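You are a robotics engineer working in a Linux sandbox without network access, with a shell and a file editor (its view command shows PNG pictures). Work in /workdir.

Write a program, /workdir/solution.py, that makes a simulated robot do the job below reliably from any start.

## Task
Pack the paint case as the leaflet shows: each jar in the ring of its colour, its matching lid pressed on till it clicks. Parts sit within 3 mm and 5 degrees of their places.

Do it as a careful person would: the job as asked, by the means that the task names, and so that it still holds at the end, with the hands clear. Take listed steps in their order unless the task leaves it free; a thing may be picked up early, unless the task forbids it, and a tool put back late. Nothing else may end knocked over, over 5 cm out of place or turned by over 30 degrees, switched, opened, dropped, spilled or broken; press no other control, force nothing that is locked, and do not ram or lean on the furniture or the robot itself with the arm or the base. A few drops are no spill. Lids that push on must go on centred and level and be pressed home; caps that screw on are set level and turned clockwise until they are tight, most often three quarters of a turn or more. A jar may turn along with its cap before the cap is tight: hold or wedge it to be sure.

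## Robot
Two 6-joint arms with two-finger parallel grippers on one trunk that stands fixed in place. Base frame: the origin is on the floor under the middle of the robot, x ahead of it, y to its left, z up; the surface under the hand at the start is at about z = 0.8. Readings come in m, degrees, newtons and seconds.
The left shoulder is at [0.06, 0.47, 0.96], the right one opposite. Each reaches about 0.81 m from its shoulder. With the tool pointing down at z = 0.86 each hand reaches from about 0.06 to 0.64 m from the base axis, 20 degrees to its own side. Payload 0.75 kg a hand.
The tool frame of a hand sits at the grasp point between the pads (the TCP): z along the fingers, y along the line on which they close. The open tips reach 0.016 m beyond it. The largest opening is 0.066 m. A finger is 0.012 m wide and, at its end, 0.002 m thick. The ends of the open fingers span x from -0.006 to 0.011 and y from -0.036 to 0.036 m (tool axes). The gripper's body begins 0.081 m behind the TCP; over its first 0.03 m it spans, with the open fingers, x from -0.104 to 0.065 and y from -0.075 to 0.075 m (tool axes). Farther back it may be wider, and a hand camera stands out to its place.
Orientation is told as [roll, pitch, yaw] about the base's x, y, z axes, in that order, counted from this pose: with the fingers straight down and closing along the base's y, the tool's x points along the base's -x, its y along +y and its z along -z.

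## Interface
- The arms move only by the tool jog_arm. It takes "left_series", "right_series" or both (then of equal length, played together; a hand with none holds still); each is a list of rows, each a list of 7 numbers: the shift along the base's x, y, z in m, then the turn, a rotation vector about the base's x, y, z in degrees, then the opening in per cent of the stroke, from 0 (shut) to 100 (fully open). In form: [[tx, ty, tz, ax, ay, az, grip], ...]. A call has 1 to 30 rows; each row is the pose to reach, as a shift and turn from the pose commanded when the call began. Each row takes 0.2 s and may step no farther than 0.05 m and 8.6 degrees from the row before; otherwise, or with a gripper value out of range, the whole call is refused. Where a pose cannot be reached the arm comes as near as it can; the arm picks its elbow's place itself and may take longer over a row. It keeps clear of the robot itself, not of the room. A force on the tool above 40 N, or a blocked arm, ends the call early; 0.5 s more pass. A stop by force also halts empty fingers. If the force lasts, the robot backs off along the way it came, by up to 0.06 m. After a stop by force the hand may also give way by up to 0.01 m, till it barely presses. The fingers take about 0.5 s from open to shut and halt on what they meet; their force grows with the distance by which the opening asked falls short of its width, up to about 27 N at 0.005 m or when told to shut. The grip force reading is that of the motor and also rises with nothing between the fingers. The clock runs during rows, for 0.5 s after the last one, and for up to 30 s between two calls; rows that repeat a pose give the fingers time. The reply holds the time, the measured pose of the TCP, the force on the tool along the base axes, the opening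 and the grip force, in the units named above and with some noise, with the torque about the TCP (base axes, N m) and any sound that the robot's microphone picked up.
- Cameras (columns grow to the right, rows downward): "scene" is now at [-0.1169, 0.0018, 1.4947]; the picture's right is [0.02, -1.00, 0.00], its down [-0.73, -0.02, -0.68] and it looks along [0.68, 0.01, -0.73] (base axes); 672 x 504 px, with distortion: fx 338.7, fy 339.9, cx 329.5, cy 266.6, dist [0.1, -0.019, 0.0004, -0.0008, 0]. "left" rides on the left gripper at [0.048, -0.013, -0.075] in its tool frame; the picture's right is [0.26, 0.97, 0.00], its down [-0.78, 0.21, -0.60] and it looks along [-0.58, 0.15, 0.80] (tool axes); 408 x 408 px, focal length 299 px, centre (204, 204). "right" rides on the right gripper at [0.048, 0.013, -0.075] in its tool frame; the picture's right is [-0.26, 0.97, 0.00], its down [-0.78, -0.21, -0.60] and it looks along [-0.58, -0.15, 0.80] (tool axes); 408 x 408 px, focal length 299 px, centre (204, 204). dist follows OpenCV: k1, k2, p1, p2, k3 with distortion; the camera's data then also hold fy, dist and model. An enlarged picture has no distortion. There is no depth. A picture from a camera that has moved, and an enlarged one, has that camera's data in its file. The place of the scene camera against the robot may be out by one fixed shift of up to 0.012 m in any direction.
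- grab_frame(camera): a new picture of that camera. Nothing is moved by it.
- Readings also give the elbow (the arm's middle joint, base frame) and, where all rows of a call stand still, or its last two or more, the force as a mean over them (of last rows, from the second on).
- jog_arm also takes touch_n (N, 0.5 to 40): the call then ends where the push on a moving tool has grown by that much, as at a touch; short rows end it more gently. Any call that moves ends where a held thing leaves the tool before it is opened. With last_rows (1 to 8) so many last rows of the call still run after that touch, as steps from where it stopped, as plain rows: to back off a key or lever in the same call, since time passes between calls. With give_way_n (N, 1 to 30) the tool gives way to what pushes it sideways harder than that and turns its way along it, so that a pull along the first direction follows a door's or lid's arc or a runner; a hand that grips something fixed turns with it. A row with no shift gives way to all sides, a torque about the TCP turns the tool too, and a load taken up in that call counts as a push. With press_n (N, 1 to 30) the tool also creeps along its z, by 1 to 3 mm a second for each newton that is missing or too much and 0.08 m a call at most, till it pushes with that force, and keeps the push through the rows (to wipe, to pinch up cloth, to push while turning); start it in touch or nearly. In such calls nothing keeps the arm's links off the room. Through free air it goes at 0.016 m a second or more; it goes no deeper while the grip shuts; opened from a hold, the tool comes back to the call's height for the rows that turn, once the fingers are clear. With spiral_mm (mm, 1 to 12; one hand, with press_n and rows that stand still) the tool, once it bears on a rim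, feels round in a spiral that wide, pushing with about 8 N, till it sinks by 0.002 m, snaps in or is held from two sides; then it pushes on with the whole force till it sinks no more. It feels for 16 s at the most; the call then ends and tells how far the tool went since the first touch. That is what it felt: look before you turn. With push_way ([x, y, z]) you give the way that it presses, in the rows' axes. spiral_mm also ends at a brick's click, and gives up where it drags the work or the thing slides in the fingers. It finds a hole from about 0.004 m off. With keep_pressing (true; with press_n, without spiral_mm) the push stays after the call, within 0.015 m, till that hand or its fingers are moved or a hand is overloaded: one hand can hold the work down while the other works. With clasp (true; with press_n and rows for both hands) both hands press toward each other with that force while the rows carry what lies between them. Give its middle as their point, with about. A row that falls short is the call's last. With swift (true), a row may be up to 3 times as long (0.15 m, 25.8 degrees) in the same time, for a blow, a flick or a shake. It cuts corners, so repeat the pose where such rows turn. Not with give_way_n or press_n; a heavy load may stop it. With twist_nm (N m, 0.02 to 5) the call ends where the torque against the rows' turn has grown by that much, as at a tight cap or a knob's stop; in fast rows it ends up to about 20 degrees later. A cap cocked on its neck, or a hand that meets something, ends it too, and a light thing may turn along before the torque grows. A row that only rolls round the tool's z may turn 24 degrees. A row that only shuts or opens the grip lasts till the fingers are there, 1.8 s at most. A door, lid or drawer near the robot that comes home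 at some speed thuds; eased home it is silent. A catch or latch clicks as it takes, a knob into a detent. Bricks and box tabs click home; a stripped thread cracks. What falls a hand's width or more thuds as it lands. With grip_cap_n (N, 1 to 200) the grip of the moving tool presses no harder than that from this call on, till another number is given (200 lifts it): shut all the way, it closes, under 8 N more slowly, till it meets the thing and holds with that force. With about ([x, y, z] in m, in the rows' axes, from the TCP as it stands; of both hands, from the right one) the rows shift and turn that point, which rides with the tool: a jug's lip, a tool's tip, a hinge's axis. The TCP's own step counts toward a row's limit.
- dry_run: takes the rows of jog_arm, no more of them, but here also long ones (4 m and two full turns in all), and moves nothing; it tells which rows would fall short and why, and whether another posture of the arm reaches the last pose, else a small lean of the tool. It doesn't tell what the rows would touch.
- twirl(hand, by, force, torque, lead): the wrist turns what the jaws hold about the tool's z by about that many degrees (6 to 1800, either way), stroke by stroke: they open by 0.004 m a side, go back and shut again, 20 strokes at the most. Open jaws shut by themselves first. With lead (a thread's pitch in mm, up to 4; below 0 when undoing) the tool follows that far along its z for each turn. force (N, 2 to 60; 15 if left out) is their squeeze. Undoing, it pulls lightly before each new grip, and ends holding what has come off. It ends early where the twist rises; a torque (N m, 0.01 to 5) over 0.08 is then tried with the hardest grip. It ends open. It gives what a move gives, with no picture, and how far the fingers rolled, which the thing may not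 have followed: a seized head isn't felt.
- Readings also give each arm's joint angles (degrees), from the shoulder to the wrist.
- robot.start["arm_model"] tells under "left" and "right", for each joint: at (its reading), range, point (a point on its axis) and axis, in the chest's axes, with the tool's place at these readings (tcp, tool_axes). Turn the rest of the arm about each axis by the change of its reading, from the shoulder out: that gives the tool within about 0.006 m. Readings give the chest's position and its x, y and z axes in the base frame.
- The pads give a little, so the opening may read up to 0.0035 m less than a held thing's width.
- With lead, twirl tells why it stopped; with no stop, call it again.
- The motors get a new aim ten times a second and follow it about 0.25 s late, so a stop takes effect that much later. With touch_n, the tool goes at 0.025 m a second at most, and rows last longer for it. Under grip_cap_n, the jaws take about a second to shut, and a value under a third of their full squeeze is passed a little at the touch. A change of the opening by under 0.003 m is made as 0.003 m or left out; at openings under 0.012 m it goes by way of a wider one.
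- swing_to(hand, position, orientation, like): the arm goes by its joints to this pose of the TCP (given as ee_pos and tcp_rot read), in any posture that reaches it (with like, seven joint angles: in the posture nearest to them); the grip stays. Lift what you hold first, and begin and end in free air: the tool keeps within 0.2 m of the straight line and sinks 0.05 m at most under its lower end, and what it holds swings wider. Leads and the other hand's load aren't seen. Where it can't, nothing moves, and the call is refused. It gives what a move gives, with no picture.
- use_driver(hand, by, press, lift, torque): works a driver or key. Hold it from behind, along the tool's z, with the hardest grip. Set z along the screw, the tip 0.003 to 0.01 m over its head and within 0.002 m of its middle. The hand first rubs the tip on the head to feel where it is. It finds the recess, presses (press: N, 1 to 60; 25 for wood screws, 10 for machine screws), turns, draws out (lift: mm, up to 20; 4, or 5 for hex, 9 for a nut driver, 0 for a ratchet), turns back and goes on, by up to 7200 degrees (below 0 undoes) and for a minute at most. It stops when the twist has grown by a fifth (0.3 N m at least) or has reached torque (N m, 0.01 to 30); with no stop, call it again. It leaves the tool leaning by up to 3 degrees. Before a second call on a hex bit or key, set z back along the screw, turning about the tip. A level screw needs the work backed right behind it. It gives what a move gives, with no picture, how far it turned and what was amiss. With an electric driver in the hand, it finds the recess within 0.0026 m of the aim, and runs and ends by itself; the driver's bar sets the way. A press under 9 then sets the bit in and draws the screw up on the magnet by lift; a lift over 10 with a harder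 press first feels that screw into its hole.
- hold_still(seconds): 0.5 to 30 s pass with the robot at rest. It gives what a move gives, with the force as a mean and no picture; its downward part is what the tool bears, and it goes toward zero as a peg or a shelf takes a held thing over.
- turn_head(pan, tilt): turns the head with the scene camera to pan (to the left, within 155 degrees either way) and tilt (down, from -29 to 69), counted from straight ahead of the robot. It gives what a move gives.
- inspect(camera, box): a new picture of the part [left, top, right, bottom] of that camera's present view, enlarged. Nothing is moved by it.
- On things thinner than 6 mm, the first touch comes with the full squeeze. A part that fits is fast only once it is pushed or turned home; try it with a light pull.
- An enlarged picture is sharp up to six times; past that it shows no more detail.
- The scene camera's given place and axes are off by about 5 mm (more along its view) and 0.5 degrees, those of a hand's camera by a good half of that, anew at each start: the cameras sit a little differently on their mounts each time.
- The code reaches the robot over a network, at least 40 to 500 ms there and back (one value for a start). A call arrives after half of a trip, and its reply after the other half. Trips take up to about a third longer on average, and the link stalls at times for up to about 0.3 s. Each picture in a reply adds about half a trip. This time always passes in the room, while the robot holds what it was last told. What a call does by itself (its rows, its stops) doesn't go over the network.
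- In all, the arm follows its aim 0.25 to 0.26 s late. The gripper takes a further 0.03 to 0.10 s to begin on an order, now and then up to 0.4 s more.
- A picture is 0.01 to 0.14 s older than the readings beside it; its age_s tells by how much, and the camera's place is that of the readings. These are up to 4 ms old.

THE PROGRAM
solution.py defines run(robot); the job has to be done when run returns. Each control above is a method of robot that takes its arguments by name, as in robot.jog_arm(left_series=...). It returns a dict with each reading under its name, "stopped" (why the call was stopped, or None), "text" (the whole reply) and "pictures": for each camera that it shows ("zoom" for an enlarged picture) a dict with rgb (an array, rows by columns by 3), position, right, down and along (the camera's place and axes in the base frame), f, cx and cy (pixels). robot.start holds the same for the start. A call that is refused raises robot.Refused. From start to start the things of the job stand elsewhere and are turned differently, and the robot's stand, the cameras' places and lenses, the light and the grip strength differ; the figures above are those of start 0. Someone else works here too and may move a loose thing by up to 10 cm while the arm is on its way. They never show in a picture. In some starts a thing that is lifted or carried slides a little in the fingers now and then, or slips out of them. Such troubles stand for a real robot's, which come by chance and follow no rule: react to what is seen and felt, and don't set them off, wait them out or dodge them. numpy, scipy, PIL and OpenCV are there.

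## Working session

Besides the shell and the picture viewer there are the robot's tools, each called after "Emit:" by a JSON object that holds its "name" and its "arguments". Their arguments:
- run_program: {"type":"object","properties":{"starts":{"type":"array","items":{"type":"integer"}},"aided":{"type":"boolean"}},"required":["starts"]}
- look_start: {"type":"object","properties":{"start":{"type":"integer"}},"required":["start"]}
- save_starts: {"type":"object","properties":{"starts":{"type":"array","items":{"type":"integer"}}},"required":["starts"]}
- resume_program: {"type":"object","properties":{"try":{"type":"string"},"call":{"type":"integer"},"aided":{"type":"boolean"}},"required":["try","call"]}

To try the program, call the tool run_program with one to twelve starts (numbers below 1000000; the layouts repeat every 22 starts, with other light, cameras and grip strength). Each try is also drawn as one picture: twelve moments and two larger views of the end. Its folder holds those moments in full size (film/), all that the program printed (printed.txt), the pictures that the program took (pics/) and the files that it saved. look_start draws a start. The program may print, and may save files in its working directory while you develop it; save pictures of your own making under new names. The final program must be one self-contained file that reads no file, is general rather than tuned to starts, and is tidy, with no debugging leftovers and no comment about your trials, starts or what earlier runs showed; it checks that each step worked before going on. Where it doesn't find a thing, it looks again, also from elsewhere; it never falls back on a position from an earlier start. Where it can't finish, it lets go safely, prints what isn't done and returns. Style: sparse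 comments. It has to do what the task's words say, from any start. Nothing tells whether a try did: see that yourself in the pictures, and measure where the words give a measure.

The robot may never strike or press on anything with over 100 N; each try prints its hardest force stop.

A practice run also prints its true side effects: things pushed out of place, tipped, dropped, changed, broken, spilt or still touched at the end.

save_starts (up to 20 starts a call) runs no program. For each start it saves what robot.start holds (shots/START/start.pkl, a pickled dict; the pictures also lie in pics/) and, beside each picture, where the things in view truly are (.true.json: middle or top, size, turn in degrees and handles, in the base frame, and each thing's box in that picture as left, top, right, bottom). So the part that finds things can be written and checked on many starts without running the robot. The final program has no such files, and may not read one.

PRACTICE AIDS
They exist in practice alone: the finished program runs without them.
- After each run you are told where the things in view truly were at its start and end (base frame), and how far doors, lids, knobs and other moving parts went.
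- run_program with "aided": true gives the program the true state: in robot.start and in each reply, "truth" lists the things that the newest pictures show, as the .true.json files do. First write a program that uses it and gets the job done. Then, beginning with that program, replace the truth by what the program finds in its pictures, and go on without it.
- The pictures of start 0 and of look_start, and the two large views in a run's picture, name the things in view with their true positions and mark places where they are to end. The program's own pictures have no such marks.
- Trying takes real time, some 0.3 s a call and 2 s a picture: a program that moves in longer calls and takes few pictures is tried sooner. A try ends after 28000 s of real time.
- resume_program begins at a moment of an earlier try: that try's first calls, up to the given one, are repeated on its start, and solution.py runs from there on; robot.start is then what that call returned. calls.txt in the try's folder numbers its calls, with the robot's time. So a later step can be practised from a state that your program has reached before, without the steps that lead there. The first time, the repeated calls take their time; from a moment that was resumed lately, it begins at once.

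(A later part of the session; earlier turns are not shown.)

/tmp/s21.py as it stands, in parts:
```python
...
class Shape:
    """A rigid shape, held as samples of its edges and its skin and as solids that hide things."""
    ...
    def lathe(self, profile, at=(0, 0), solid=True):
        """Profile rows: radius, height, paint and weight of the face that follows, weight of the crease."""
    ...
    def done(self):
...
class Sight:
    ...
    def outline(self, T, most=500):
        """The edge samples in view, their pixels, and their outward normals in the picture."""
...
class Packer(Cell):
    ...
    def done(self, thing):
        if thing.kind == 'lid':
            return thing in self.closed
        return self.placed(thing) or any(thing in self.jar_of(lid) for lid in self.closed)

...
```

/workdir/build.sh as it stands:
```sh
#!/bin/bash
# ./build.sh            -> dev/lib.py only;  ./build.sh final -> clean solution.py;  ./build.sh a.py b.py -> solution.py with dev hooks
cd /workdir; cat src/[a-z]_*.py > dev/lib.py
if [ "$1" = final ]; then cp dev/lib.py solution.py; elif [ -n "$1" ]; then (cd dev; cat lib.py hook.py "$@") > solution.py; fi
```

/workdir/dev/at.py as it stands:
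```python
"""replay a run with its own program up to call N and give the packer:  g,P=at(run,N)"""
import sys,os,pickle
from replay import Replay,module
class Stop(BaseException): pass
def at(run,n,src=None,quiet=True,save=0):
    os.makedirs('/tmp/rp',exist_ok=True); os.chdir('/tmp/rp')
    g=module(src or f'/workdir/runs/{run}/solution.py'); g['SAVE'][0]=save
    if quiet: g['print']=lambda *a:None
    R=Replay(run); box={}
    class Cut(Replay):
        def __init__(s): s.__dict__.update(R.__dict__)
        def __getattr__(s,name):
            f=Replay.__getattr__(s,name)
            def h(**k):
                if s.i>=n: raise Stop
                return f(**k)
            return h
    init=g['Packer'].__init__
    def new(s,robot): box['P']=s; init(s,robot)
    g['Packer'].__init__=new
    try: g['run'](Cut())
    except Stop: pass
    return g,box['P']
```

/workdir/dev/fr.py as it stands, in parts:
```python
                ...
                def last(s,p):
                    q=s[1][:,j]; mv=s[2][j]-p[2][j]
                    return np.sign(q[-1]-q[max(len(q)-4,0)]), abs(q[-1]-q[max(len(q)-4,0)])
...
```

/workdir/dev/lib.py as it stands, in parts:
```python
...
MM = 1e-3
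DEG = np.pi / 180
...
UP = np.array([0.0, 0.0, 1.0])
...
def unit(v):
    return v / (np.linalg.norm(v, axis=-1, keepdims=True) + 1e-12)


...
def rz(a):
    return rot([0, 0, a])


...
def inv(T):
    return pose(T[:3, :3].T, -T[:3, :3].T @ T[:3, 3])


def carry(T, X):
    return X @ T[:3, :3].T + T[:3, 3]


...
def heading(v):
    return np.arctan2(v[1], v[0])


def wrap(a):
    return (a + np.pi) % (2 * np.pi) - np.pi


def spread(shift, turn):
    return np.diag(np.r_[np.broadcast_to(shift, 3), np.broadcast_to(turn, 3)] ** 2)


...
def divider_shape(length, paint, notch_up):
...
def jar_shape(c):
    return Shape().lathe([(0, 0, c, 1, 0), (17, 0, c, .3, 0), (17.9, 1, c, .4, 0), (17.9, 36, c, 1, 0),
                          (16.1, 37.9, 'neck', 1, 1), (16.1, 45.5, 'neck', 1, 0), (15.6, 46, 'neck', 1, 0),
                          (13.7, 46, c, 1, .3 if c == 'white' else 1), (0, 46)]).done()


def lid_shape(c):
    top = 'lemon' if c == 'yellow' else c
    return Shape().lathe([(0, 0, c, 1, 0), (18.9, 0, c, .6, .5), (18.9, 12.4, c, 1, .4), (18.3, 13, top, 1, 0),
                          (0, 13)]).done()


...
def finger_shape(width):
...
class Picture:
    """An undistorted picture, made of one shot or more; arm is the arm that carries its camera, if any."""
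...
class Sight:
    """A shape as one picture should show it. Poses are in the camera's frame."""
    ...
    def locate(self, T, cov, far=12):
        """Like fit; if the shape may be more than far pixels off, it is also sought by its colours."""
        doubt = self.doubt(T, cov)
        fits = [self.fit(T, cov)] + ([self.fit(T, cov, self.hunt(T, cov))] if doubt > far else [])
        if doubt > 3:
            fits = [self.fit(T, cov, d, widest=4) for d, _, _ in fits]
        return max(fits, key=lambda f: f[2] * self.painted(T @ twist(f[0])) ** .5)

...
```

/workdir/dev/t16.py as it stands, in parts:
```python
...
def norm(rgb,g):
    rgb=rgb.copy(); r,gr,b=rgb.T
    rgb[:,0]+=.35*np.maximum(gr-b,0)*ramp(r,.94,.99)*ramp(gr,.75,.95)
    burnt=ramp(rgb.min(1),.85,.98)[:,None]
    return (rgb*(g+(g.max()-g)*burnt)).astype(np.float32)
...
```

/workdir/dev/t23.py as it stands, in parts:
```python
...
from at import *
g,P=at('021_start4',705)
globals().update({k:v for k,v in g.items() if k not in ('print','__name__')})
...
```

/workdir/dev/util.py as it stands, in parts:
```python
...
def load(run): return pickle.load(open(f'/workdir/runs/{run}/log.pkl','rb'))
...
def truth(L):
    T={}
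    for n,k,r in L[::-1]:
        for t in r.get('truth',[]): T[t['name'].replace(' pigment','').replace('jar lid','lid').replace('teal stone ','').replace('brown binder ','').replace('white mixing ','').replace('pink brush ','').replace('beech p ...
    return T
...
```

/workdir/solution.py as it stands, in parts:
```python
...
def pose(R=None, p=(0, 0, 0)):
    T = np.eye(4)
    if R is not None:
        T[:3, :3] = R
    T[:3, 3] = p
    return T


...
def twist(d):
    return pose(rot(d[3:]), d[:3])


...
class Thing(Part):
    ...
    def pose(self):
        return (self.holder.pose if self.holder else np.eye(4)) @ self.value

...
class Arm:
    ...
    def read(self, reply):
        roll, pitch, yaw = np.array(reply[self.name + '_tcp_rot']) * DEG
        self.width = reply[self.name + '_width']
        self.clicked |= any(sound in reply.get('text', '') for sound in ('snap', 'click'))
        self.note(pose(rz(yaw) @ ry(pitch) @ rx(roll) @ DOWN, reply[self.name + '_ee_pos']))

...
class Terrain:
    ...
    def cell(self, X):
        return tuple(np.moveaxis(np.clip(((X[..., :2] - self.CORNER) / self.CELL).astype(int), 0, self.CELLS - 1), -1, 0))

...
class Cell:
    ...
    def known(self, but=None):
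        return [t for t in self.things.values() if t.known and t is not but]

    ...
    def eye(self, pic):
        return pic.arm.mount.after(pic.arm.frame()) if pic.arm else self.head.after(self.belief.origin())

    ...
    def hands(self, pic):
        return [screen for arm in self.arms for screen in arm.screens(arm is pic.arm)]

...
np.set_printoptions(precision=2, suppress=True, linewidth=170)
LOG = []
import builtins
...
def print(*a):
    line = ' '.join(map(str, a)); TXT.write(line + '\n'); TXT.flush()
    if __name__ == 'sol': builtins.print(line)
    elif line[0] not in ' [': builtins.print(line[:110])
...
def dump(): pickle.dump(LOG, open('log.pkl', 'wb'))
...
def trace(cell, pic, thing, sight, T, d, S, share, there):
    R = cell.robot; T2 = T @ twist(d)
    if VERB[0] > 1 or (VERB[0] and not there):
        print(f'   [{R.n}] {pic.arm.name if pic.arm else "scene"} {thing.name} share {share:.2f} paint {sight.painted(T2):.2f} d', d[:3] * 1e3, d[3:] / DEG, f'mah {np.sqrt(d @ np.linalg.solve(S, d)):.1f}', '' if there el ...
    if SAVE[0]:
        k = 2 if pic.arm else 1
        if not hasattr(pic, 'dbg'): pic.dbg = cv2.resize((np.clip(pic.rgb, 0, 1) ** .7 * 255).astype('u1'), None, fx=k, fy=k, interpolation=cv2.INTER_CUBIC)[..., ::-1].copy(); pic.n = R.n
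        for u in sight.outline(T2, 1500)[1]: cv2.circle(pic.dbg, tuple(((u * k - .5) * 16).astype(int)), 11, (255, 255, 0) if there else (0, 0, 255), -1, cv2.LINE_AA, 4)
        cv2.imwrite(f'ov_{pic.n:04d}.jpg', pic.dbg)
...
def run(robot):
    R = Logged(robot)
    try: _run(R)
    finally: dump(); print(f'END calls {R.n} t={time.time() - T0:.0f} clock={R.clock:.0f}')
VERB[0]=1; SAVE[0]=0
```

View /tmp/m.jpg

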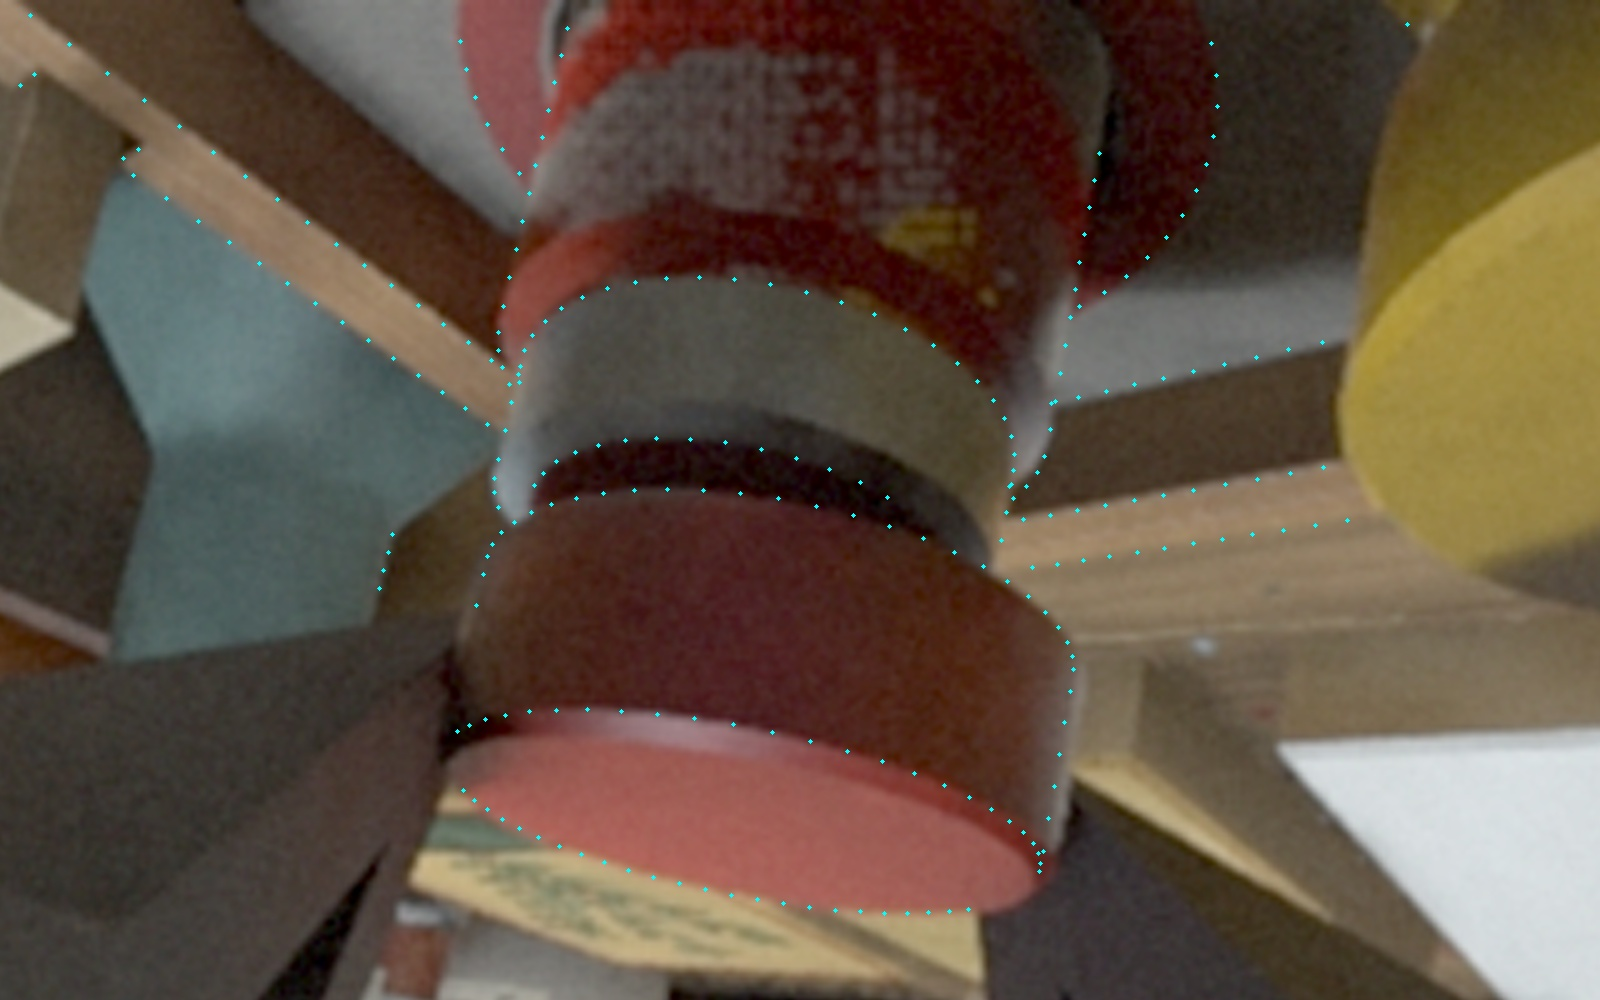

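```bash
cd /workdir/dev && cat replay.py | head -30; cat > ds.py <<'E'
"""dump the hand pictures of held things over the case, with beliefs and truth"""
import sys
from at import *
for run in sys.argv[1:]:
    src=open(f'/workdir/runs/{run}/solution.py').read()
    src=src.replace("    R = cell.robot; T2 = T @ twist(d)\n","""    R = cell.robot; T2 = T @ twist(d)
    if thing.holder in cell.arms and thing.name in R.truth and R.truth[thing.name]['call']==R.n and np.linalg.norm(thing.pose[:2,3]-cell.case.pose[:2,3])<.2:
        DATA.append(dict(n=R.n,name=thing.name,own=pic.arm is not None,shots=pic.shots,gain=getattr(cell,'gains',{}).get(pic.arm,np.ones(3)),eye=cell.eye(pic)[0],tool=thing.holder.pose,width=thing.holder.width,S=S,
          poses={t.name:t.pose for t in cell.known()},truth=dict(R.truth),screens=[(k,B,s) for k,(_,B,s) in enumerate(cell.hands(pic))]))
    return
""").replace("LOG = []","LOG = []; DATA=[]").replace("finally: dump();","finally: ")
    open(f'/tmp/s_{run}.py','w').write(src)
    g,P=at(run,10**6 if run!='021_start4' else 912,f'/tmp/s_{run}.py')
    os.makedirs('/workdir/dev/held',exist_ok=True); pickle.dump([d for d in g['DATA'] if d['own']],open(f'/workdir/dev/held/{run}.pkl','wb')); print(run,len(g['DATA']),flush=True)
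E
(python3 ds.py 018_start8 018_start9 019_start0 021_start2 > /tmp/ds1.txt 2>&1 &) ; timeout 570 python3 ds.py 019_start1 019_start7 021_start4 2>&1 | tail; cat /tmp/ds1.txt
```

```text
import sys,pickle,os
class Replay:
    class Refused(Exception): pass
    def __init__(s,run): s.L=pickle.load(open(f'/workdir/runs/{run}/log.pkl','rb')); s.start=s.L[0][2]; s.i=0
    def __getattr__(s,name):
        def f(**k):
            s.i+=1
            if s.i>=len(s.L) or s.L[s.i][0]!=name: print('DIVERGED at',s.i,name); raise SystemExit
            return s.L[s.i][2]
        return f
def module(path):
    g={'__name__':'sol'}; exec(compile(open(path).read(),path,'exec'),g); g['dump']=lambda:None; return g
if __name__=='__main__':
    os.makedirs('/tmp/rp',exist_ok=True); os.chdir('/tmp/rp'); os.system('rm -f ov_*')
    g=module(sys.argv[2] if len(sys.argv)>2 else f'/workdir/runs/{sys.argv[1]}/solution.py'); g['run'](Replay(sys.argv[1]))
  File "/tmp/s_019_start1.py", line 1485, in look
    verdicts = [self.observe(self.hand_picture(arm), *things)]
                ~~~~~~~~~~~~^^^^^^^^^^^^^^^^^^^^^^^^^^^^^^^^^
  File "/tmp/s_019_start1.py", line 1246, in observe
    trace(self, pic, thing, sight, T, d, S, share, there)
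    ~~~~~^^^^^^^^^^^^^^^^^^^^^^^^^^^^^^^^^^^^^^^^^^^^^^^^
  File "/tmp/s_019_start1.py", line 1837, in trace
    DATA.append(dict(n=R.n,name=thing.name,own=pic.arm is not None,shots=pic.shots,gain=getattr(cell,'gains',{}).get(pic.arm,np.ones(3)),eye=cell.eye(pic)[0],tool=thing.holder.pose,width=thing.holder.width,S=S,
                                                                         ^^^^^^^^^
AttributeError: 'Picture' object has no attribute 'shots'
```

```bash
cd /workdir/dev && pkill -f ds.py; python3 - <<'E'
s=open('ds.py').read()
s=s.replace("shots=pic.shots,","shots=[R.last['pictures'][pic.arm.name]] if pic.arm else None,").replace('''.replace("finally: dump();","finally: ")''','''.replace("finally: dump();","finally: ").replace("LOG.append((name, k, r));","s.last=r;")''')
open('ds.py','w').write(s)
E
(python3 ds.py 018_start8 018_start9 019_start0 021_start2 > /tmp/ds1.txt 2>&1 &) ; timeout 570 python3 ds.py 019_start1 019_start7 021_start4 2>&1 | tail; cat /tmp/ds1.txt
```

```text
019_start1 163
019_start7 80
021_start4 105
018_start8 66
018_start9 66
019_start0 89
```

```bash
cd /workdir/dev; cat /tmp/ds1.txt; ls -la held; pgrep -fa ds.py; cat > bias.py <<'E'
"""bias of free fits of held things against the truth"""
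import sys,glob,pickle,lib
from lib import *
np.set_printoptions(precision=2,suppress=True,linewidth=170)
def shape_of(name):
    w=name.split()
    if w[-1]=='lid': return lib.lid_shape(w[0])
    if w[-1]=='jar': return lib.jar_shape(w[0])
    if w[-1]=='divider': return lib.divider_shape(*((141,'walnut',False) if w[0]=='dark' else (125,'birch',True)))
    return getattr(lib,name+'_shape')()
def data(kind):
    for f in sorted(glob.glob('/workdir/dev/held/*.pkl')):
        for d in pickle.load(open(f,'rb')):
            if d['name'].split()[-1]==kind: d['run']=f.split('/')[-1][:-4]; yield d
def setup(d,shape):
    pic=Picture(d['shots'],d['gain']); back=inv(d['eye'])
    return Sight(pic,shape,back[:3,2],[(finger_shape(d['width']),back@d['tool'],-.8*MM)]),back@d['poses'][d['name']]
def true_in_belief(d,ref):
    "true middle, carried into the believed frame by way of a reference thing"
    t,r=d['truth'][d['name']],d['truth'][ref]
    B=d['poses'][ref]; mid=carry(B,UP*.023 if ref!='case' else UP*.0175)
    turn=0 if ref!='case' else wrap(heading(B[:,0])-r['yaw']*DEG)*0
    return mid+rz(turn)@(np.array(t['centre'])-r['centre'])
def errors(kind,shapes=None,rows=None):
    out=[]
    for d in rows or data(kind):
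        ref=d['name'].replace('lid','jar') if kind=='lid' else 'case'
        if ref not in d['truth']: continue
        shape=(shapes or shape_of)(d['name']); s,T=setup(d,shape)
        e,info,share=s.locate(T,spread(2*MM,1.5*DEG),np.inf); B=d['eye']@T@twist(e)
        X=true_in_belief(d,ref); v=unit(X-d['eye'][:3,3]); h=unit(v*[1,1,0]); 
        err=(carry(B,shape.middle)-X)*1e3; old=(carry(d['poses'][d['name']],shape.middle)-X)*1e3
        out.append((d['run'],d['n'],d['name'],np.arcsin(-v[2])/DEG,err@h,err@np.cross(UP,h),err[2],old@h,old@np.cross(UP,h),old[2],share,B[:3,2]@h/DEG))
    return out
def table(out):
    import itertools
    for k,g in itertools.groupby(out,lambda o:(o[0],o[2])):
        g=list(g); a=np.array([x[3:] for x in g]); print(f'{k[0]:11} {k[1]:13} n{len(g):2d} elev {a[:,0].mean():3.0f} free',a[:,1:4].mean(0),'filter',a[:,4:7].mean(0),f'share {a[:,7].mean():.2f} lean {a[:,8].mean():.1f}')
if __name__=='__main__':
    for k in sys.argv[1:]: table(errors(k))
E
cd /workdir && ./build.sh && cd dev && timeout 550 python3 bias.py lid
```

```text
018_start8 66
018_start9 66
019_start0 89
021_start2 85
total 173364
drwxr-xr-x 2 agent agent     4096 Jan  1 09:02 .
drwxr-xr-x 4 agent agent     4096 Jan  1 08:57 ..
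-rw-r--r-- 1 agent agent 16737322 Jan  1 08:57 018_start8.pkl
-rw-r--r-- 1 agent agent 17244494 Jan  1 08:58 018_start9.pkl
-rw-r--r-- 1 agent agent 23824103 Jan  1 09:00 019_start0.pkl
-rw-r--r-- 1 agent agent 42603655 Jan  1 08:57 019_start1.pkl
-rw-r--r-- 1 agent agent 21301989 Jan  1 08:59 019_start7.pkl
-rw-r--r-- 1 agent agent 23328559 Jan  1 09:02 021_start2.pkl
-rw-r--r-- 1 agent agent 32457064 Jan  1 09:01 021_start4.pkl
018_start8  red lid       n 2 elev  55 free [ 0.7   0.32 -0.24] filter [ 0.83  0.33 -0.58] share 0.75 lean 2.1
018_start8  yellow lid    n 2 elev  62 free [ 0.63 -0.4  -0.47] filter [ 0.73 -0.27 -0.54] share 0.74 lean 0.9
018_start8  white lid     n 2 elev  62 free [-0.62  0.23  0.4 ] filter [-0.32  0.48 -0.22] share 0.78 lean 0.6
018_start9  yellow lid    n 2 elev  55 free [ 0.34 -0.01 -2.02] filter [ 0.65  0.21 -2.47] share 0.75 lean 1.1
018_start9  red lid       n 2 elev  44 free [ 0.72 -0.48  0.46] filter [ 0.76 -0.5   0.42] share 0.70 lean 0.7
018_start9  white lid     n 2 elev  62 free [ 0.14  0.3  -0.68] filter [-0.09  0.25 -0.47] share 0.85 lean 0.2
019_start0  red lid       n 3 elev  38 free [ 2.34 -0.92 -1.45] filter [ 1.98 -0.95 -1.11] share 0.73 lean -1.1
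019_start0  yellow lid    n 2 elev  43 free [ 0.6  -1.01 -0.97] filter [ 0.61 -0.94 -0.95] share 0.65 lean -0.7
019_start0  white lid     n 2 elev  44 free [ 0.14 -0.29 -0.61] filter [ 0.22 -0.32 -0.73] share 0.52 lean 1.3
019_start1  red lid       n 2 elev  53 free [ 1.91 -0.16 -1.87] filter [ 0.7  -0.14 -0.93] share 0.66 lean 1.2
019_start1  white lid     n 2 elev  62 free [ 0.5  -0.62 -1.  ] filter [ 0.39 -0.68 -0.8 ] share 0.69 lean -0.1
019_start1  yellow lid    n 2 elev  61 free [-0.2   0.53 -0.5 ] filter [-0.25  0.59 -0.36] share 0.77 lean 0.7
019_start7  red lid       n 3 elev  58 free [ 0.97 -0.67 -0.81] filter [ 1.   -0.69 -0.85] share 0.66 lean 0.4
019_start7  white lid     n 2 elev  78 free [0.18 0.23 0.52] filter [0.18 0.21 0.25] share 0.70 lean 1.5
019_start7  yellow lid    n 2 elev  63 free [ 0.37 -0.61 -0.57] filter [ 0.44 -0.6  -0.71] share 0.87 lean 0.7
021_start2  yellow lid    n 2 elev  55 free [ 1.02  0.62 -0.9 ] filter [ 0.98  0.56 -0.9 ] share 0.75 lean 0.7
021_start2  white lid     n 2 elev  53 free [ 0.01 -0.02 -0.63] filter [ 0.07  0.02 -0.73] share 0.73 lean 1.1
021_start2  red lid       n 2 elev  45 free [ 0.2  -0.9   0.41] filter [ 0.2  -0.95  0.42] share 0.75 lean 0.5
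021_start4  yellow lid    n 2 elev  26 free [ 2.81 -0.07 -0.98] filter [ 2.78 -0.14 -0.94] share 0.78 lean 0.5
021_start4  white lid     n 2 elev  81 free [-1.35  0.61 -0.45] filter [-1.27  0.61 -0.85] share 0.81 lean 0.5
021_start4  red lid       n13 elev  19 free [ 2.59  0.29 -1.24] filter [ 2.67  0.31 -1.27] share 0.75 lean -0.2
```

```bash
cd /workdir/dev && cat > t24.py <<'E'
from bias import *
import functools
rows=list(data('lid')); rows=[d for d in rows if not(d['run']=='021_start4' and d['n']>740 and d['name']=='red lid')]
def mk(R,zs,rt,H,side,c1,c2,cb=0):
    @functools.cache
    def f(name):
        c=name.split()[0]; top='lemon' if c=='yellow' else c
        return Shape().lathe([(0,0,c,1,0),(R,0,c,side,.5),(R,zs,c,1,c1),(rt,H,top,1,c2),(0,H)]).done()
    return f
for p in eval(sys.argv[1]):
    o=errors('lid',mk(*p),rows); a=np.array([x[3:] for x in o]); lo=a[:,0]<40
    print(p,'low',a[lo,1:4].mean(0),a[lo,1].std().round(2),'high',a[~lo,1:4].mean(0),a[~lo,1].std().round(2),'rms',np.sqrt((a[:,1:3]**2).mean(0)),'share',a[:,7].mean().round(3),'lean',a[:,8].mean().round(2),a[:,8].std().round(2),flush=True)
E
(timeout 560 python3 bias.py jar divider muller bottle cup soap > /tmp/b2.txt 2>&1 &); timeout 560 python3 t24.py "[(18.9,12.4,18.3,13,.6,.4,0),(18.9,12,18,13,.6,.4,0),(18.9,12,18,13,.6,.4,1),(18.9,12,18,13,.2,.4,1),(19,12,18,13,.2,.4,1),(19,11.8,17.8,13,.2,.4,1),(19,11.5,17.5,13,.2,.4,1),(18.7,11.8,17.8,13,.3,.4,1),(18.5,11.8,17.8,13,.6,.4,1),(19,12,18,13,.2,0,1)]"; cat /tmp/b2.txt
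```

```text
(18.9, 12.4, 18.3, 13, 0.6, 0.4, 0) low [ 3.11 -0.23 -1.25] 0.68 high [ 0.36 -0.14 -0.56] 0.85 rms [1.68 0.55] share 0.729 lean 0.5 1.08
(18.9, 12, 18, 13, 0.6, 0.4, 0) low [ 2.26 -0.29 -0.75] 0.57 high [ 0.18 -0.18 -0.05] 0.8 rms [1.3  0.54] share 0.73 lean 0.67 1.08
(18.9, 12, 18, 13, 0.6, 0.4, 1) low [ 1.39 -0.04 -0.31] 0.69 high [ 0.08 -0.18  0.07] 0.6 rms [0.9  0.52] share 0.649 lean 0.57 1.37
(18.9, 12, 18, 13, 0.2, 0.4, 1) low [ 1.37 -0.02 -0.31] 0.66 high [ 0.08 -0.18  0.07] 0.6 rms [0.88 0.52] share 0.649 lean 0.57 1.38
(19, 12, 18, 13, 0.2, 0.4, 1) low [ 1.62 -0.02 -0.39] 0.7 high [ 0.27 -0.19 -0.2 ] 0.61 rms [1.01 0.53] share 0.644 lean 0.41 1.36
(19, 11.8, 17.8, 13, 0.2, 0.4, 1) low [ 1.53  0.02 -0.29] 0.76 high [ 0.12 -0.18  0.09] 0.61 rms [0.96 0.53] share 0.623 lean 0.02 1.34
(19, 11.5, 17.5, 13, 0.2, 0.4, 1) low [ 1.6   0.1  -0.28] 0.91 high [-0.01 -0.17  0.38] 0.64 rms [1.02 0.53] share 0.56 lean -0.45 1.25
(18.7, 11.8, 17.8, 13, 0.3, 0.4, 1) low [ 0.77  0.   -0.02] 0.62 high [-0.45 -0.19  0.92] 0.6 rms [0.81 0.51] share 0.649 lean 0.45 1.43
(18.5, 11.8, 17.8, 13, 0.6, 0.4, 1) low [ 0.69 -0.08 -0.01] 0.56 high [-0.85 -0.19  1.4 ] 0.63 rms [1.02 0.5 ] share 0.642 lean 0.44 1.73
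(19, 12, 18, 13, 0.2, 0, 1) low [ 1.54 -0.03 -0.36] 0.67 high [ 0.26 -0.19 -0.2 ] 0.64 rms [0.99 0.53] share 0.66 lean 0.37 1.44
018_start8  red jar       n 2 elev  55 free [-0.42  0.2  -0.09] filter [-0.39  0.19 -0.14] share 0.77 lean 0.5
018_start8  black jar     n 2 elev  63 free [-0.8   0.01  0.52] filter [-0.38  0.07  0.24] share 0.91 lean 1.1
018_start8  blue jar      n 2 elev  62 free [-0.77 -0.03 -0.  ] filter [-0.67  0.07 -0.13] share 0.87 lean 0.5
018_start8  white jar     n 2 elev  61 free [-0.31  0.18 -0.99] filter [-0.3   0.18 -1.01] share 0.70 lean 0.2
018_start8  yellow jar    n 2 elev  62 free [-0.31 -0.27 -0.01] filter [-0.26 -0.26 -0.09] share 0.83 lean 0.2
018_start8  green jar     n 2 elev  61 free [-1.05 -0.35  0.25] filter [-1.04 -0.32  0.26] share 0.85 lean 0.1
018_start9  yellow jar    n 2 elev  60 free [-0.07  0.03 -0.28] filter [-0.12  0.02 -0.18] share 0.87 lean 0.0
018_start9  red jar       n 3 elev  49 free [-0.39 -0.34 -0.12] filter [-0.45 -0.35 -0.02] share 0.79 lean 0.4
018_start9  green jar     n 2 elev  63 free [-0.05 -0.12 -0.19] filter [-0.05 -0.13 -0.17] share 0.90 lean -0.3
018_start9  black jar     n 2 elev  54 free [-0.02  0.11 -1.19] filter [-0.07  0.12 -1.08] share 0.88 lean 0.0
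018_start9  blue jar      n 2 elev  63 free [ 0.13  0.36 -0.78] filter [ 0.08  0.38 -0.63] share 0.94 lean 0.0
018_start9  white jar     n 2 elev  62 free [ 0.52 -0.1  -0.4 ] filter [ 0.48 -0.55 -0.47] share 0.70 lean -0.3
019_start0  red jar       n 2 elev  39 free [ 0.53 -0.34  0.07] filter [ 0.58 -0.35  0.02] share 0.70 lean 0.5
019_start0  yellow jar    n 2 elev  46 free [ 0.56 -0.33 -0.58] filter [ 0.49 -0.36 -0.55] share 0.63 lean 0.4
019_start0  black jar     n 2 elev  47 free [-0.02 -0.11  0.06] filter [ 0.21 -0.07 -0.  ] share 0.67 lean 0.7
019_start0  white jar     n 4 elev  53 free [ 0.8  -0.13 -0.7 ] filter [ 0.87 -0.09 -0.73] share 0.57 lean -0.2
019_start0  blue jar      n 2 elev  54 free [ 0.36  0.23 -0.91] filter [ 0.24  0.25 -0.69] share 0.60 lean -0.0
019_start0  green jar     n 2 elev  76 free [-0.14  0.21 -0.1 ] filter [-0.18  0.27 -0.1 ] share 0.83 lean -0.7
019_start1  red jar       n 2 elev  54 free [-0.76  0.49  0.08] filter [-0.77  0.5   0.12] share 0.77 lean 0.0
019_start1  white jar     n 2 elev  63 free [-0.72  0.37 -1.28] filter [-0.89  0.35 -0.85] share 0.76 lean 0.4
019_start1  green jar     n 2 elev  47 free [-0.76 -0.32 -1.02] filter [-0.91 -0.31 -0.79] share 0.63 lean 0.2
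019_start1  blue jar      n 2 elev  61 free [-0.62 -0.5  -0.59] filter [-0.59 -0.47 -0.65] share 0.81 lean -0.0
019_start1  black jar     n 2 elev  62 free [-0.47 -0.27 -0.37] filter [-0.48 -0.24 -0.32] share 0.79 lean -0.0
019_start1  yellow jar    n 2 elev  61 free [-0.85 -0.22 -0.18] filter [-0.86 -0.22 -0.14] share 0.88 lean -0.0
019_start7  red jar       n 2 elev  56 free [-0.34 -0.64  0.19] filter [-0.37 -0.66  0.26] share 0.66 lean 0.1
019_start7  white jar     n 2 elev  64 free [ 1.07  0.49 -0.34] filter [ 1.15  0.5  -0.45] share 0.51 lean 0.1
019_start7  blue jar      n 2 elev  64 free [-0.13  0.6  -0.06] filter [-0.12  0.63 -0.08] share 0.68 lean 0.4
019_start7  yellow jar    n 2 elev  64 free [ 0.13 -0.18 -0.06] filter [ 0.17 -0.18 -0.13] share 0.57 lean -0.1
019_start7  black jar     n 2 elev  63 free [-1.01 -0.13 -0.08] filter [-1.02 -0.12 -0.02] share 0.72 lean -0.1
019_start7  green jar     n 4 elev  58 free [-1.37 -0.2   0.84] filter [-1.35 -0.22  0.75] share 0.64 lean -5.2
021_start2  yellow jar    n 2 elev  55 free [ 0.8  -0.34 -0.05] filter [ 0.62 -0.3   0.36] share 0.88 lean -0.2
021_start2  white jar     n 2 elev  64 free [ 1.11 -0.18 -0.05] filter [ 1.17 -0.18 -0.2 ] share 0.85 lean 0.3
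021_start2  blue jar      n 2 elev  63 free [ 0.09  0.34 -0.36] filter [ 0.1   0.38 -0.33] share 0.91 lean 0.3
021_start2  green jar     n 2 elev  62 free [ 0.57  1.08 -0.19] filter [ 0.58  1.11 -0.18] share 0.86 lean -0.2
021_start2  black jar     n 2 elev  56 free [-0.22 -0.05 -0.21] filter [-0.31 -0.02  0.03] share 0.78 lean 0.5
021_start2  red jar       n 2 elev  48 free [ 0.03 -0.23  0.4 ] filter [ 0.02 -0.23  0.43] share 0.81 lean 0.6
021_start4  red jar       n 4 elev  18 free [-0.6  -0.54 -0.12] filter [-0.36 -0.49 -0.21] share 0.59 lean 0.5
021_start4  yellow jar    n 2 elev  26 free [-0.2  -0.23 -0.51] filter [-0.28 -0.19 -0.43] share 0.59 lean 1.5
021_start4  white jar     n 2 elev  41 free [ 0.68 -0.1  -1.1 ] filter [ 0.77 -0.05 -1.16] share 0.61 lean 0.2
021_start4  blue jar      n 2 elev  40 free [-0.13 -0.21 -0.78] filter [-0.18 -0.23 -0.7 ] share 0.67 lean 0.1
021_start4  green jar     n 2 elev  47 free [ 0.14 -0.06 -0.55] filter [ 0.06 -0.06 -0.43] share 0.68 lean -0.1
021_start4  black jar     n 2 elev  35 free [-0.35 -0.52 -1.14] filter [-1.05 -0.43 -0.95] share 0.71 lean -0.8
018_start8  pale divider  n 3 elev  53 free [ 0.34 -0.91 -2.14] filter [ 0.17 -0.71 -0.79] share 0.80 lean 0.3
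018_start8  dark divider  n 4 elev  50 free [ 1.41 -0.07 -3.82] filter [ 1.33  0.03 -2.91] share 0.90 lean 0.2
018_start9  pale divider  n 3 elev  53 free [ 0.38 -0.21 -2.32] filter [ 0.34  0.14 -1.05] share 0.80 lean 0.7
018_start9  dark divider  n 4 elev  48 free [ 0.56 -0.67 -4.72] filter [ 0.35 -0.35 -3.08] share 0.92 lean 0.4
019_start0  pale divider  n 8 elev  37 free [ 1.61 -0.2  -1.13] filter [ 1.09 -0.5  -1.64] share 0.74 lean 0.2
019_start0  dark divider  n 4 elev  49 free [ 0.89 -0.61 -5.78] filter [ 0.7  -0.32 -4.22] share 0.94 lean 0.3
019_start1  pale divider  n 5 elev  54 free [ 0.79 -1.31 -4.46] filter [ 0.64 -0.97 -1.95] share 0.90 lean 0.4
019_start1  dark divider  n34 elev  51 free [ 2.35  0.7  -0.92] filter [ 2.26  0.97 -0.4 ] share 0.80 lean 0.2
019_start7  pale divider  n 4 elev  51 free [ 0.1   0.42 -1.02] filter [ 0.05  0.4  -0.82] share 0.83 lean 0.3
019_start7  dark divider  n 9 elev  49 free [-0.09 -0.87 -5.37] filter [-0.24 -0.7  -4.2 ] share 0.91 lean 0.3
021_start2  pale divider  n 3 elev  51 free [-0.08 -0.21 -2.8 ] filter [-0.27 -0.08 -1.64] share 0.92 lean 0.2
021_start2  dark divider  n 8 elev  47 free [ 0.12 -0.83 -4.12] filter [ 0.   -0.58 -3.04] share 0.89 lean 0.2
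021_start4  pale divider  n 3 elev  53 free [-0.93  0.14 -2.93] filter [-1.02  0.23 -2.36] share 0.86 lean 0.9
021_start4  dark divider  n 4 elev  48 free [-0.1  -0.59 -3.08] filter [-0.2  -0.53 -2.19] share 0.90 lean 0.8
018_start8  muller        n 2 elev  61 free [ 0.68 -0.49  1.23] filter [ 0.81 -0.48  1.09] share 0.78 lean 0.3
018_start9  muller        n 2 elev  65 free [ 1.08 -0.64  0.44] filter [ 1.15 -0.64  0.29] share 0.81 lean 0.2
019_start0  muller        n 5 elev  54 free [-0.28 -0.42  1.63] filter [-0.02 -0.43  1.61] share 0.59 lean 0.4
019_start1  muller        n12 elev  56 free [0.33 0.17 1.3 ] filter [0.36 0.17 1.35] share 0.64 lean 0.4
019_start7  muller        n 2 elev  83 free [-0.97  0.52  0.47] filter [-0.97  0.51  0.42] share 0.82 lean 0.4
021_start2  muller        n 2 elev  62 free [ 0.23 -0.32  0.57] filter [ 0.27 -0.38  0.51] share 0.79 lean 0.1
021_start4  muller        n 9 elev  55 free [-1.26 -0.25  1.45] filter [-1.17 -0.26  1.36] share 0.70 lean -0.0
018_start8  bottle        n 2 elev  69 free [0.59 0.52 0.43] filter [0.68 0.46 0.22] share 0.88 lean 0.1
018_start9  bottle        n 2 elev  68 free [-0.75  0.16  0.55] filter [-0.38  0.07 -0.32] share 0.84 lean 0.0
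019_start0  bottle        n 5 elev  63 free [-0.27  0.27  0.76] filter [-0.22  0.24  0.64] share 0.83 lean 0.0
019_start1  bottle        n 2 elev  64 free [0.38 0.3  0.7 ] filter [0.57 0.13 0.33] share 0.79 lean 0.1
019_start7  bottle        n 2 elev  62 free [-2.69  0.69  0.9 ] filter [-2.53  0.72  0.58] share 0.84 lean 0.4
021_start2  bottle        n 2 elev  67 free [-1.44  0.44  0.5 ] filter [-1.41  0.44  0.4 ] share 0.92 lean 0.2
021_start4  bottle        n 2 elev  62 free [-1.46  0.52  0.04] filter [-1.34  0.54 -0.19] share 0.86 lean 0.1
018_start8  cup           n 2 elev  67 free [ 0.52 -0.25 -0.06] filter [ 0.54 -0.25 -0.04] share 0.78 lean 0.2
018_start9  cup           n 2 elev  66 free [-0.47 -0.03  0.09] filter [-0.47 -0.03  0.11] share 0.78 lean 0.3
019_start0  cup           n 2 elev  60 free [-0.32 -0.28  0.14] filter [-0.29 -0.26  0.1 ] share 0.77 lean 0.3
019_start1  cup           n 2 elev  62 free [0.09 0.18 0.47] filter [0.09 0.19 0.47] share 0.77 lean 0.5
019_start7  cup           n 2 elev  59 free [-0.77  0.91 -0.26] filter [-0.77  0.89 -0.25] share 0.73 lean 0.5
021_start2  cup           n11 elev  60 free [-0.08  0.02 -5.83] filter [ 0.08 -0.05 -5.51] share 0.59 lean 1.5
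021_start4  cup           n 2 elev  67 free [-0.51 -0.16  0.13] filter [-0.52 -0.17  0.19] share 0.72 lean 0.3
018_start8  soap          n 2 elev  67 free [-0.67 -0.85  0.5 ] filter [-0.57 -0.82  0.25] share 0.82 lean 0.1
018_start9  soap          n 2 elev  66 free [-1.01  0.36  0.18] filter [-0.58  0.41 -0.35] share 0.82 lean -0.4
019_start0  soap          n 2 elev  67 free [-0.58 -0.37  0.11] filter [-0.76 -0.63  0.12] share 0.79 lean 0.8
019_start1  soap          n11 elev  68 free [-1.22 -0.11  0.68] filter [-1.24 -0.13  0.79] share 0.76 lean -0.3
019_start7  soap          n 2 elev  65 free [-1.26  2.11  0.47] filter [-1.2   2.18  0.27] share 0.81 lean -0.1
021_start2  soap          n 2 elev  66 free [-1.09  1.58  0.88] filter [-1.    1.59  0.69] share 0.85 lean 0.3
021_start4  soap          n13 elev  66 free [-1.28  1.18 -0.25] filter [-1.22  1.12 -0.27] share 0.83 lean -0.6
```

```bash
cd /workdir/dev && (timeout 500 python3 t24.py "[(18.8,12,18,13,.4,.4,.6),(18.8,12,18,13,.4,0,.6),(18.8,12,18,13,.4,.2,.4),(18.8,12.1,18.1,13,.4,0,1),(18.8,12.2,18,13.2,.4,.2,.7),(18.8,11.8,18,12.8,.4,.2,.7),(18.75,12,17.9,13,.6,.2,.7)]" > /tmp/t24.txt 2>&1 &) ; cat > t25.py <<'E'
from bias import *
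kind=sys.argv[1]; ims=[]
for d in data(kind):
    if (d['run'],d['n']) not in eval(sys.argv[2]): 
        if len(sys.argv)>3: print(d['run'],d['n'],d['name'],d['truth'][d['name']])
        continue
    shape=shape_of(d['name']); s,T=setup(d,shape); print(d['truth'][d['name']], carry(d['poses'][d['name']],shape.middle)*1e3, d['poses'][d['name']][2,:3]/DEG)
    k=4; im=cv2.resize(((d['shots'][0]['rgb'][...,::-1]/255.)**.7*255).astype('u1'),None,fx=k,fy=k,interpolation=cv2.INTER_CUBIC)
    uv=s.outline(T,1500)[1]
    for u in uv: cv2.circle(im,tuple((u*k).astype(int)),2,(255,255,0),-1)
    c=int(np.clip(uv[:,0].mean()*k,400,1232)); ims.append(im[:1100,c-400:c+400])
cv2.imwrite('/tmp/m.jpg',np.hstack(ims))
E
python3 t25.py divider "[('021_start2',74),('019_start0',0)]" 1 | grep -E "^(021_start2|019_start0|\{)" | cut -c1-230 | head -30
```

```text
019_start0 34 pale divider {'name': 'pale divider', 'centre': [0.462, -0.093, 0.868], 'size': [0.125, 0.006, 0.04], 'yaw': -96.0, 'tilt': 1, 'foot_top_z': [0.848, 0.889], 'call': 34}
019_start0 37 pale divider {'name': 'pale divider', 'centre': [0.456, -0.092, 0.862], 'size': [0.125, 0.006, 0.04], 'yaw': -97.0, 'tilt': 1, 'foot_top_z': [0.842, 0.883], 'call': 37}
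019_start0 41 pale divider {'name': 'pale divider', 'centre': [0.457, -0.094, 0.855], 'size': [0.125, 0.006, 0.04], 'yaw': -96.0, 'tilt': 1, 'foot_top_z': [0.835, 0.875], 'call': 41}
019_start0 46 pale divider {'name': 'pale divider', 'centre': [0.455, -0.093, 0.872], 'size': [0.125, 0.006, 0.04], 'yaw': -96.0, 'tilt': 8, 'foot_top_z': [0.844, 0.901], 'call': 46}
019_start0 49 pale divider {'name': 'pale divider', 'centre': [0.458, -0.094, 0.86], 'size': [0.125, 0.006, 0.04], 'yaw': -96.0, 'tilt': 1, 'foot_top_z': [0.839, 0.881], 'call': 49}
019_start0 53 pale divider {'name': 'pale divider', 'centre': [0.459, -0.092, 0.854], 'size': [0.125, 0.006, 0.04], 'yaw': -96.0, 'tilt': 1, 'foot_top_z': [0.834, 0.875], 'call': 53}
019_start0 57 pale divider {'name': 'pale divider', 'centre': [0.459, -0.094, 0.86], 'size': [0.125, 0.006, 0.04], 'yaw': -96.0, 'tilt': 0, 'foot_top_z': [0.839, 0.88], 'call': 57}
019_start0 61 pale divider {'name': 'pale divider', 'centre': [0.46, -0.093, 0.851], 'size': [0.125, 0.006, 0.04], 'yaw': -96.0, 'tilt': 1, 'foot_top_z': [0.831, 0.871], 'call': 61}
019_start0 81 dark divider {'name': 'dark divider', 'centre': [0.458, -0.095, 0.885], 'size': [0.141, 0.006, 0.04], 'yaw': 174.0, 'tilt': 3, 'foot_top_z': [0.865, 0.906], 'call': 81}
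019_start0 84 dark divider {'name': 'dark divider', 'centre': [0.46, -0.094, 0.876], 'size': [0.141, 0.006, 0.04], 'yaw': 174.0, 'tilt': 1, 'foot_top_z': [0.854, 0.897], 'call': 84}
019_start0 90 dark divider {'name': 'dark divider', 'centre': [0.459, -0.093, 0.855], 'size': [0.141, 0.006, 0.04], 'yaw': 174.0, 'tilt': 1, 'foot_top_z': [0.834, 0.875], 'call': 90}
019_start0 93 dark divider {'name': 'dark divider', 'centre': [0.459, -0.093, 0.85], 'size': [0.141, 0.006, 0.04], 'yaw': 174.0, 'tilt': 1, 'foot_top_z': [0.83, 0.871], 'call': 93}
021_start2 40 pale divider {'name': 'pale divider', 'centre': [0.338, -0.145, 0.87], 'size': [0.125, 0.006, 0.04], 'yaw': -100.0, 'tilt': 1, 'foot_top_z': [0.849, 0.89], 'call': 40}
021_start2 43 pale divider {'name': 'pale divider', 'centre': [0.338, -0.142, 0.859], 'size': [0.125, 0.006, 0.04], 'yaw': -101.0, 'tilt': 0, 'foot_top_z': [0.839, 0.879], 'call': 43}
021_start2 47 pale divider {'name': 'pale divider', 'centre': [0.338, -0.142, 0.851], 'size': [0.125, 0.006, 0.04], 'yaw': -101.0, 'tilt': 0, 'foot_top_z': [0.831, 0.872], 'call': 47}
021_start2 70 dark divider {'name': 'dark divider', 'centre': [0.337, -0.147, 0.88], 'size': [0.141, 0.006, 0.04], 'yaw': 169.0, 'tilt': 5, 'foot_top_z': [0.855, 0.906], 'call': 70}
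021_start2 73 dark divider {'name': 'dark divider', 'centre': [0.339, -0.141, 0.873], 'size': [0.141, 0.006, 0.04], 'yaw': 169.0, 'tilt': 1, 'foot_top_z': [0.853, 0.893], 'call': 73}
021_start2 79 dark divider {'name': 'dark divider', 'centre': [0.338, -0.142, 0.853], 'size': [0.141, 0.006, 0.04], 'yaw': 169.0, 'tilt': 1, 'foot_top_z': [0.832, 0.873], 'call': 79}
021_start2 82 dark divider {'name': 'dark divider', 'centre': [0.338, -0.142, 0.849], 'size': [0.141, 0.006, 0.04], 'yaw': 169.0, 'tilt': 1, 'foot_top_z': [0.828, 0.869], 'call': 82}
021_start2 88 dark divider {'name': 'dark divider', 'centre': [0.338, -0.144, 0.891], 'size': [0.141, 0.006, 0.04], 'yaw': 169.0, 'tilt': 7, 'foot_top_z': [0.862, 0.919], 'call': 88}
021_start2 91 dark divider {'name': 'dark divider', 'centre': [0.337, -0.141, 0.875], 'size': [0.141, 0.006, 0.04], 'yaw': 169.0, 'tilt': 0, 'foot_top_z': [0.855, 0.895], 'call': 91}
021_start2 97 dark divider {'name': 'dark divider', 'centre': [0.339, -0.142, 0.854], 'size': [0.141, 0.006, 0.04], 'yaw': 170.0, 'tilt': 1, 'foot_top_z': [0.833, 0.875], 'call': 97}
021_start2 100 dark divider {'name': 'dark divider', 'centre': [0.338, -0.142, 0.849], 'size': [0.141, 0.006, 0.04], 'yaw': 170.0, 'tilt': 1, 'foot_top_z': [0.828, 0.87], 'call': 100}Traceback (most recent call last):
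  File "/workdir/dev/t25.py", line 12, in <module>
    cv2.imwrite('/tmp/m.jpg',np.hstack(ims))
                             ~~~~~~~~~^^^^^
    return _nx.concatenate(arrs, 1, dtype=dtype, casting=casting)
           ~~~~~~~~~~~~~~~^^^^^^^^^^^^^^^^^^^^^^^^^^^^^^^^^^^^^^^
ValueError: need at least one array to concatenate
```

```bash
cd /workdir/dev && python3 t25.py divider "[('021_start2',73),('021_start2',79)]"; cat /tmp/t24.txt
```

```text
{'name': 'dark divider', 'centre': [0.339, -0.141, 0.873], 'size': [0.141, 0.006, 0.04], 'yaw': 169.0, 'tilt': 1, 'foot_top_z': [0.853, 0.893], 'call': 73} [ 342.62 -151.32  871.18] [-0.3   0.4  57.29]
{'name': 'dark divider', 'centre': [0.338, -0.142, 0.853], 'size': [0.141, 0.006, 0.04], 'yaw': 169.0, 'tilt': 1, 'foot_top_z': [0.832, 0.873], 'call': 79} [ 341.42 -152.09  850.7 ] [-0.94  0.43 57.29]
(18.8, 12, 18, 13, 0.4, 0.4, 0.6) low [ 1.4  -0.07 -0.32] 0.6 high [-0.08 -0.18  0.31] 0.6 rms [0.88 0.51] share 0.67 lean 0.71 1.4
```

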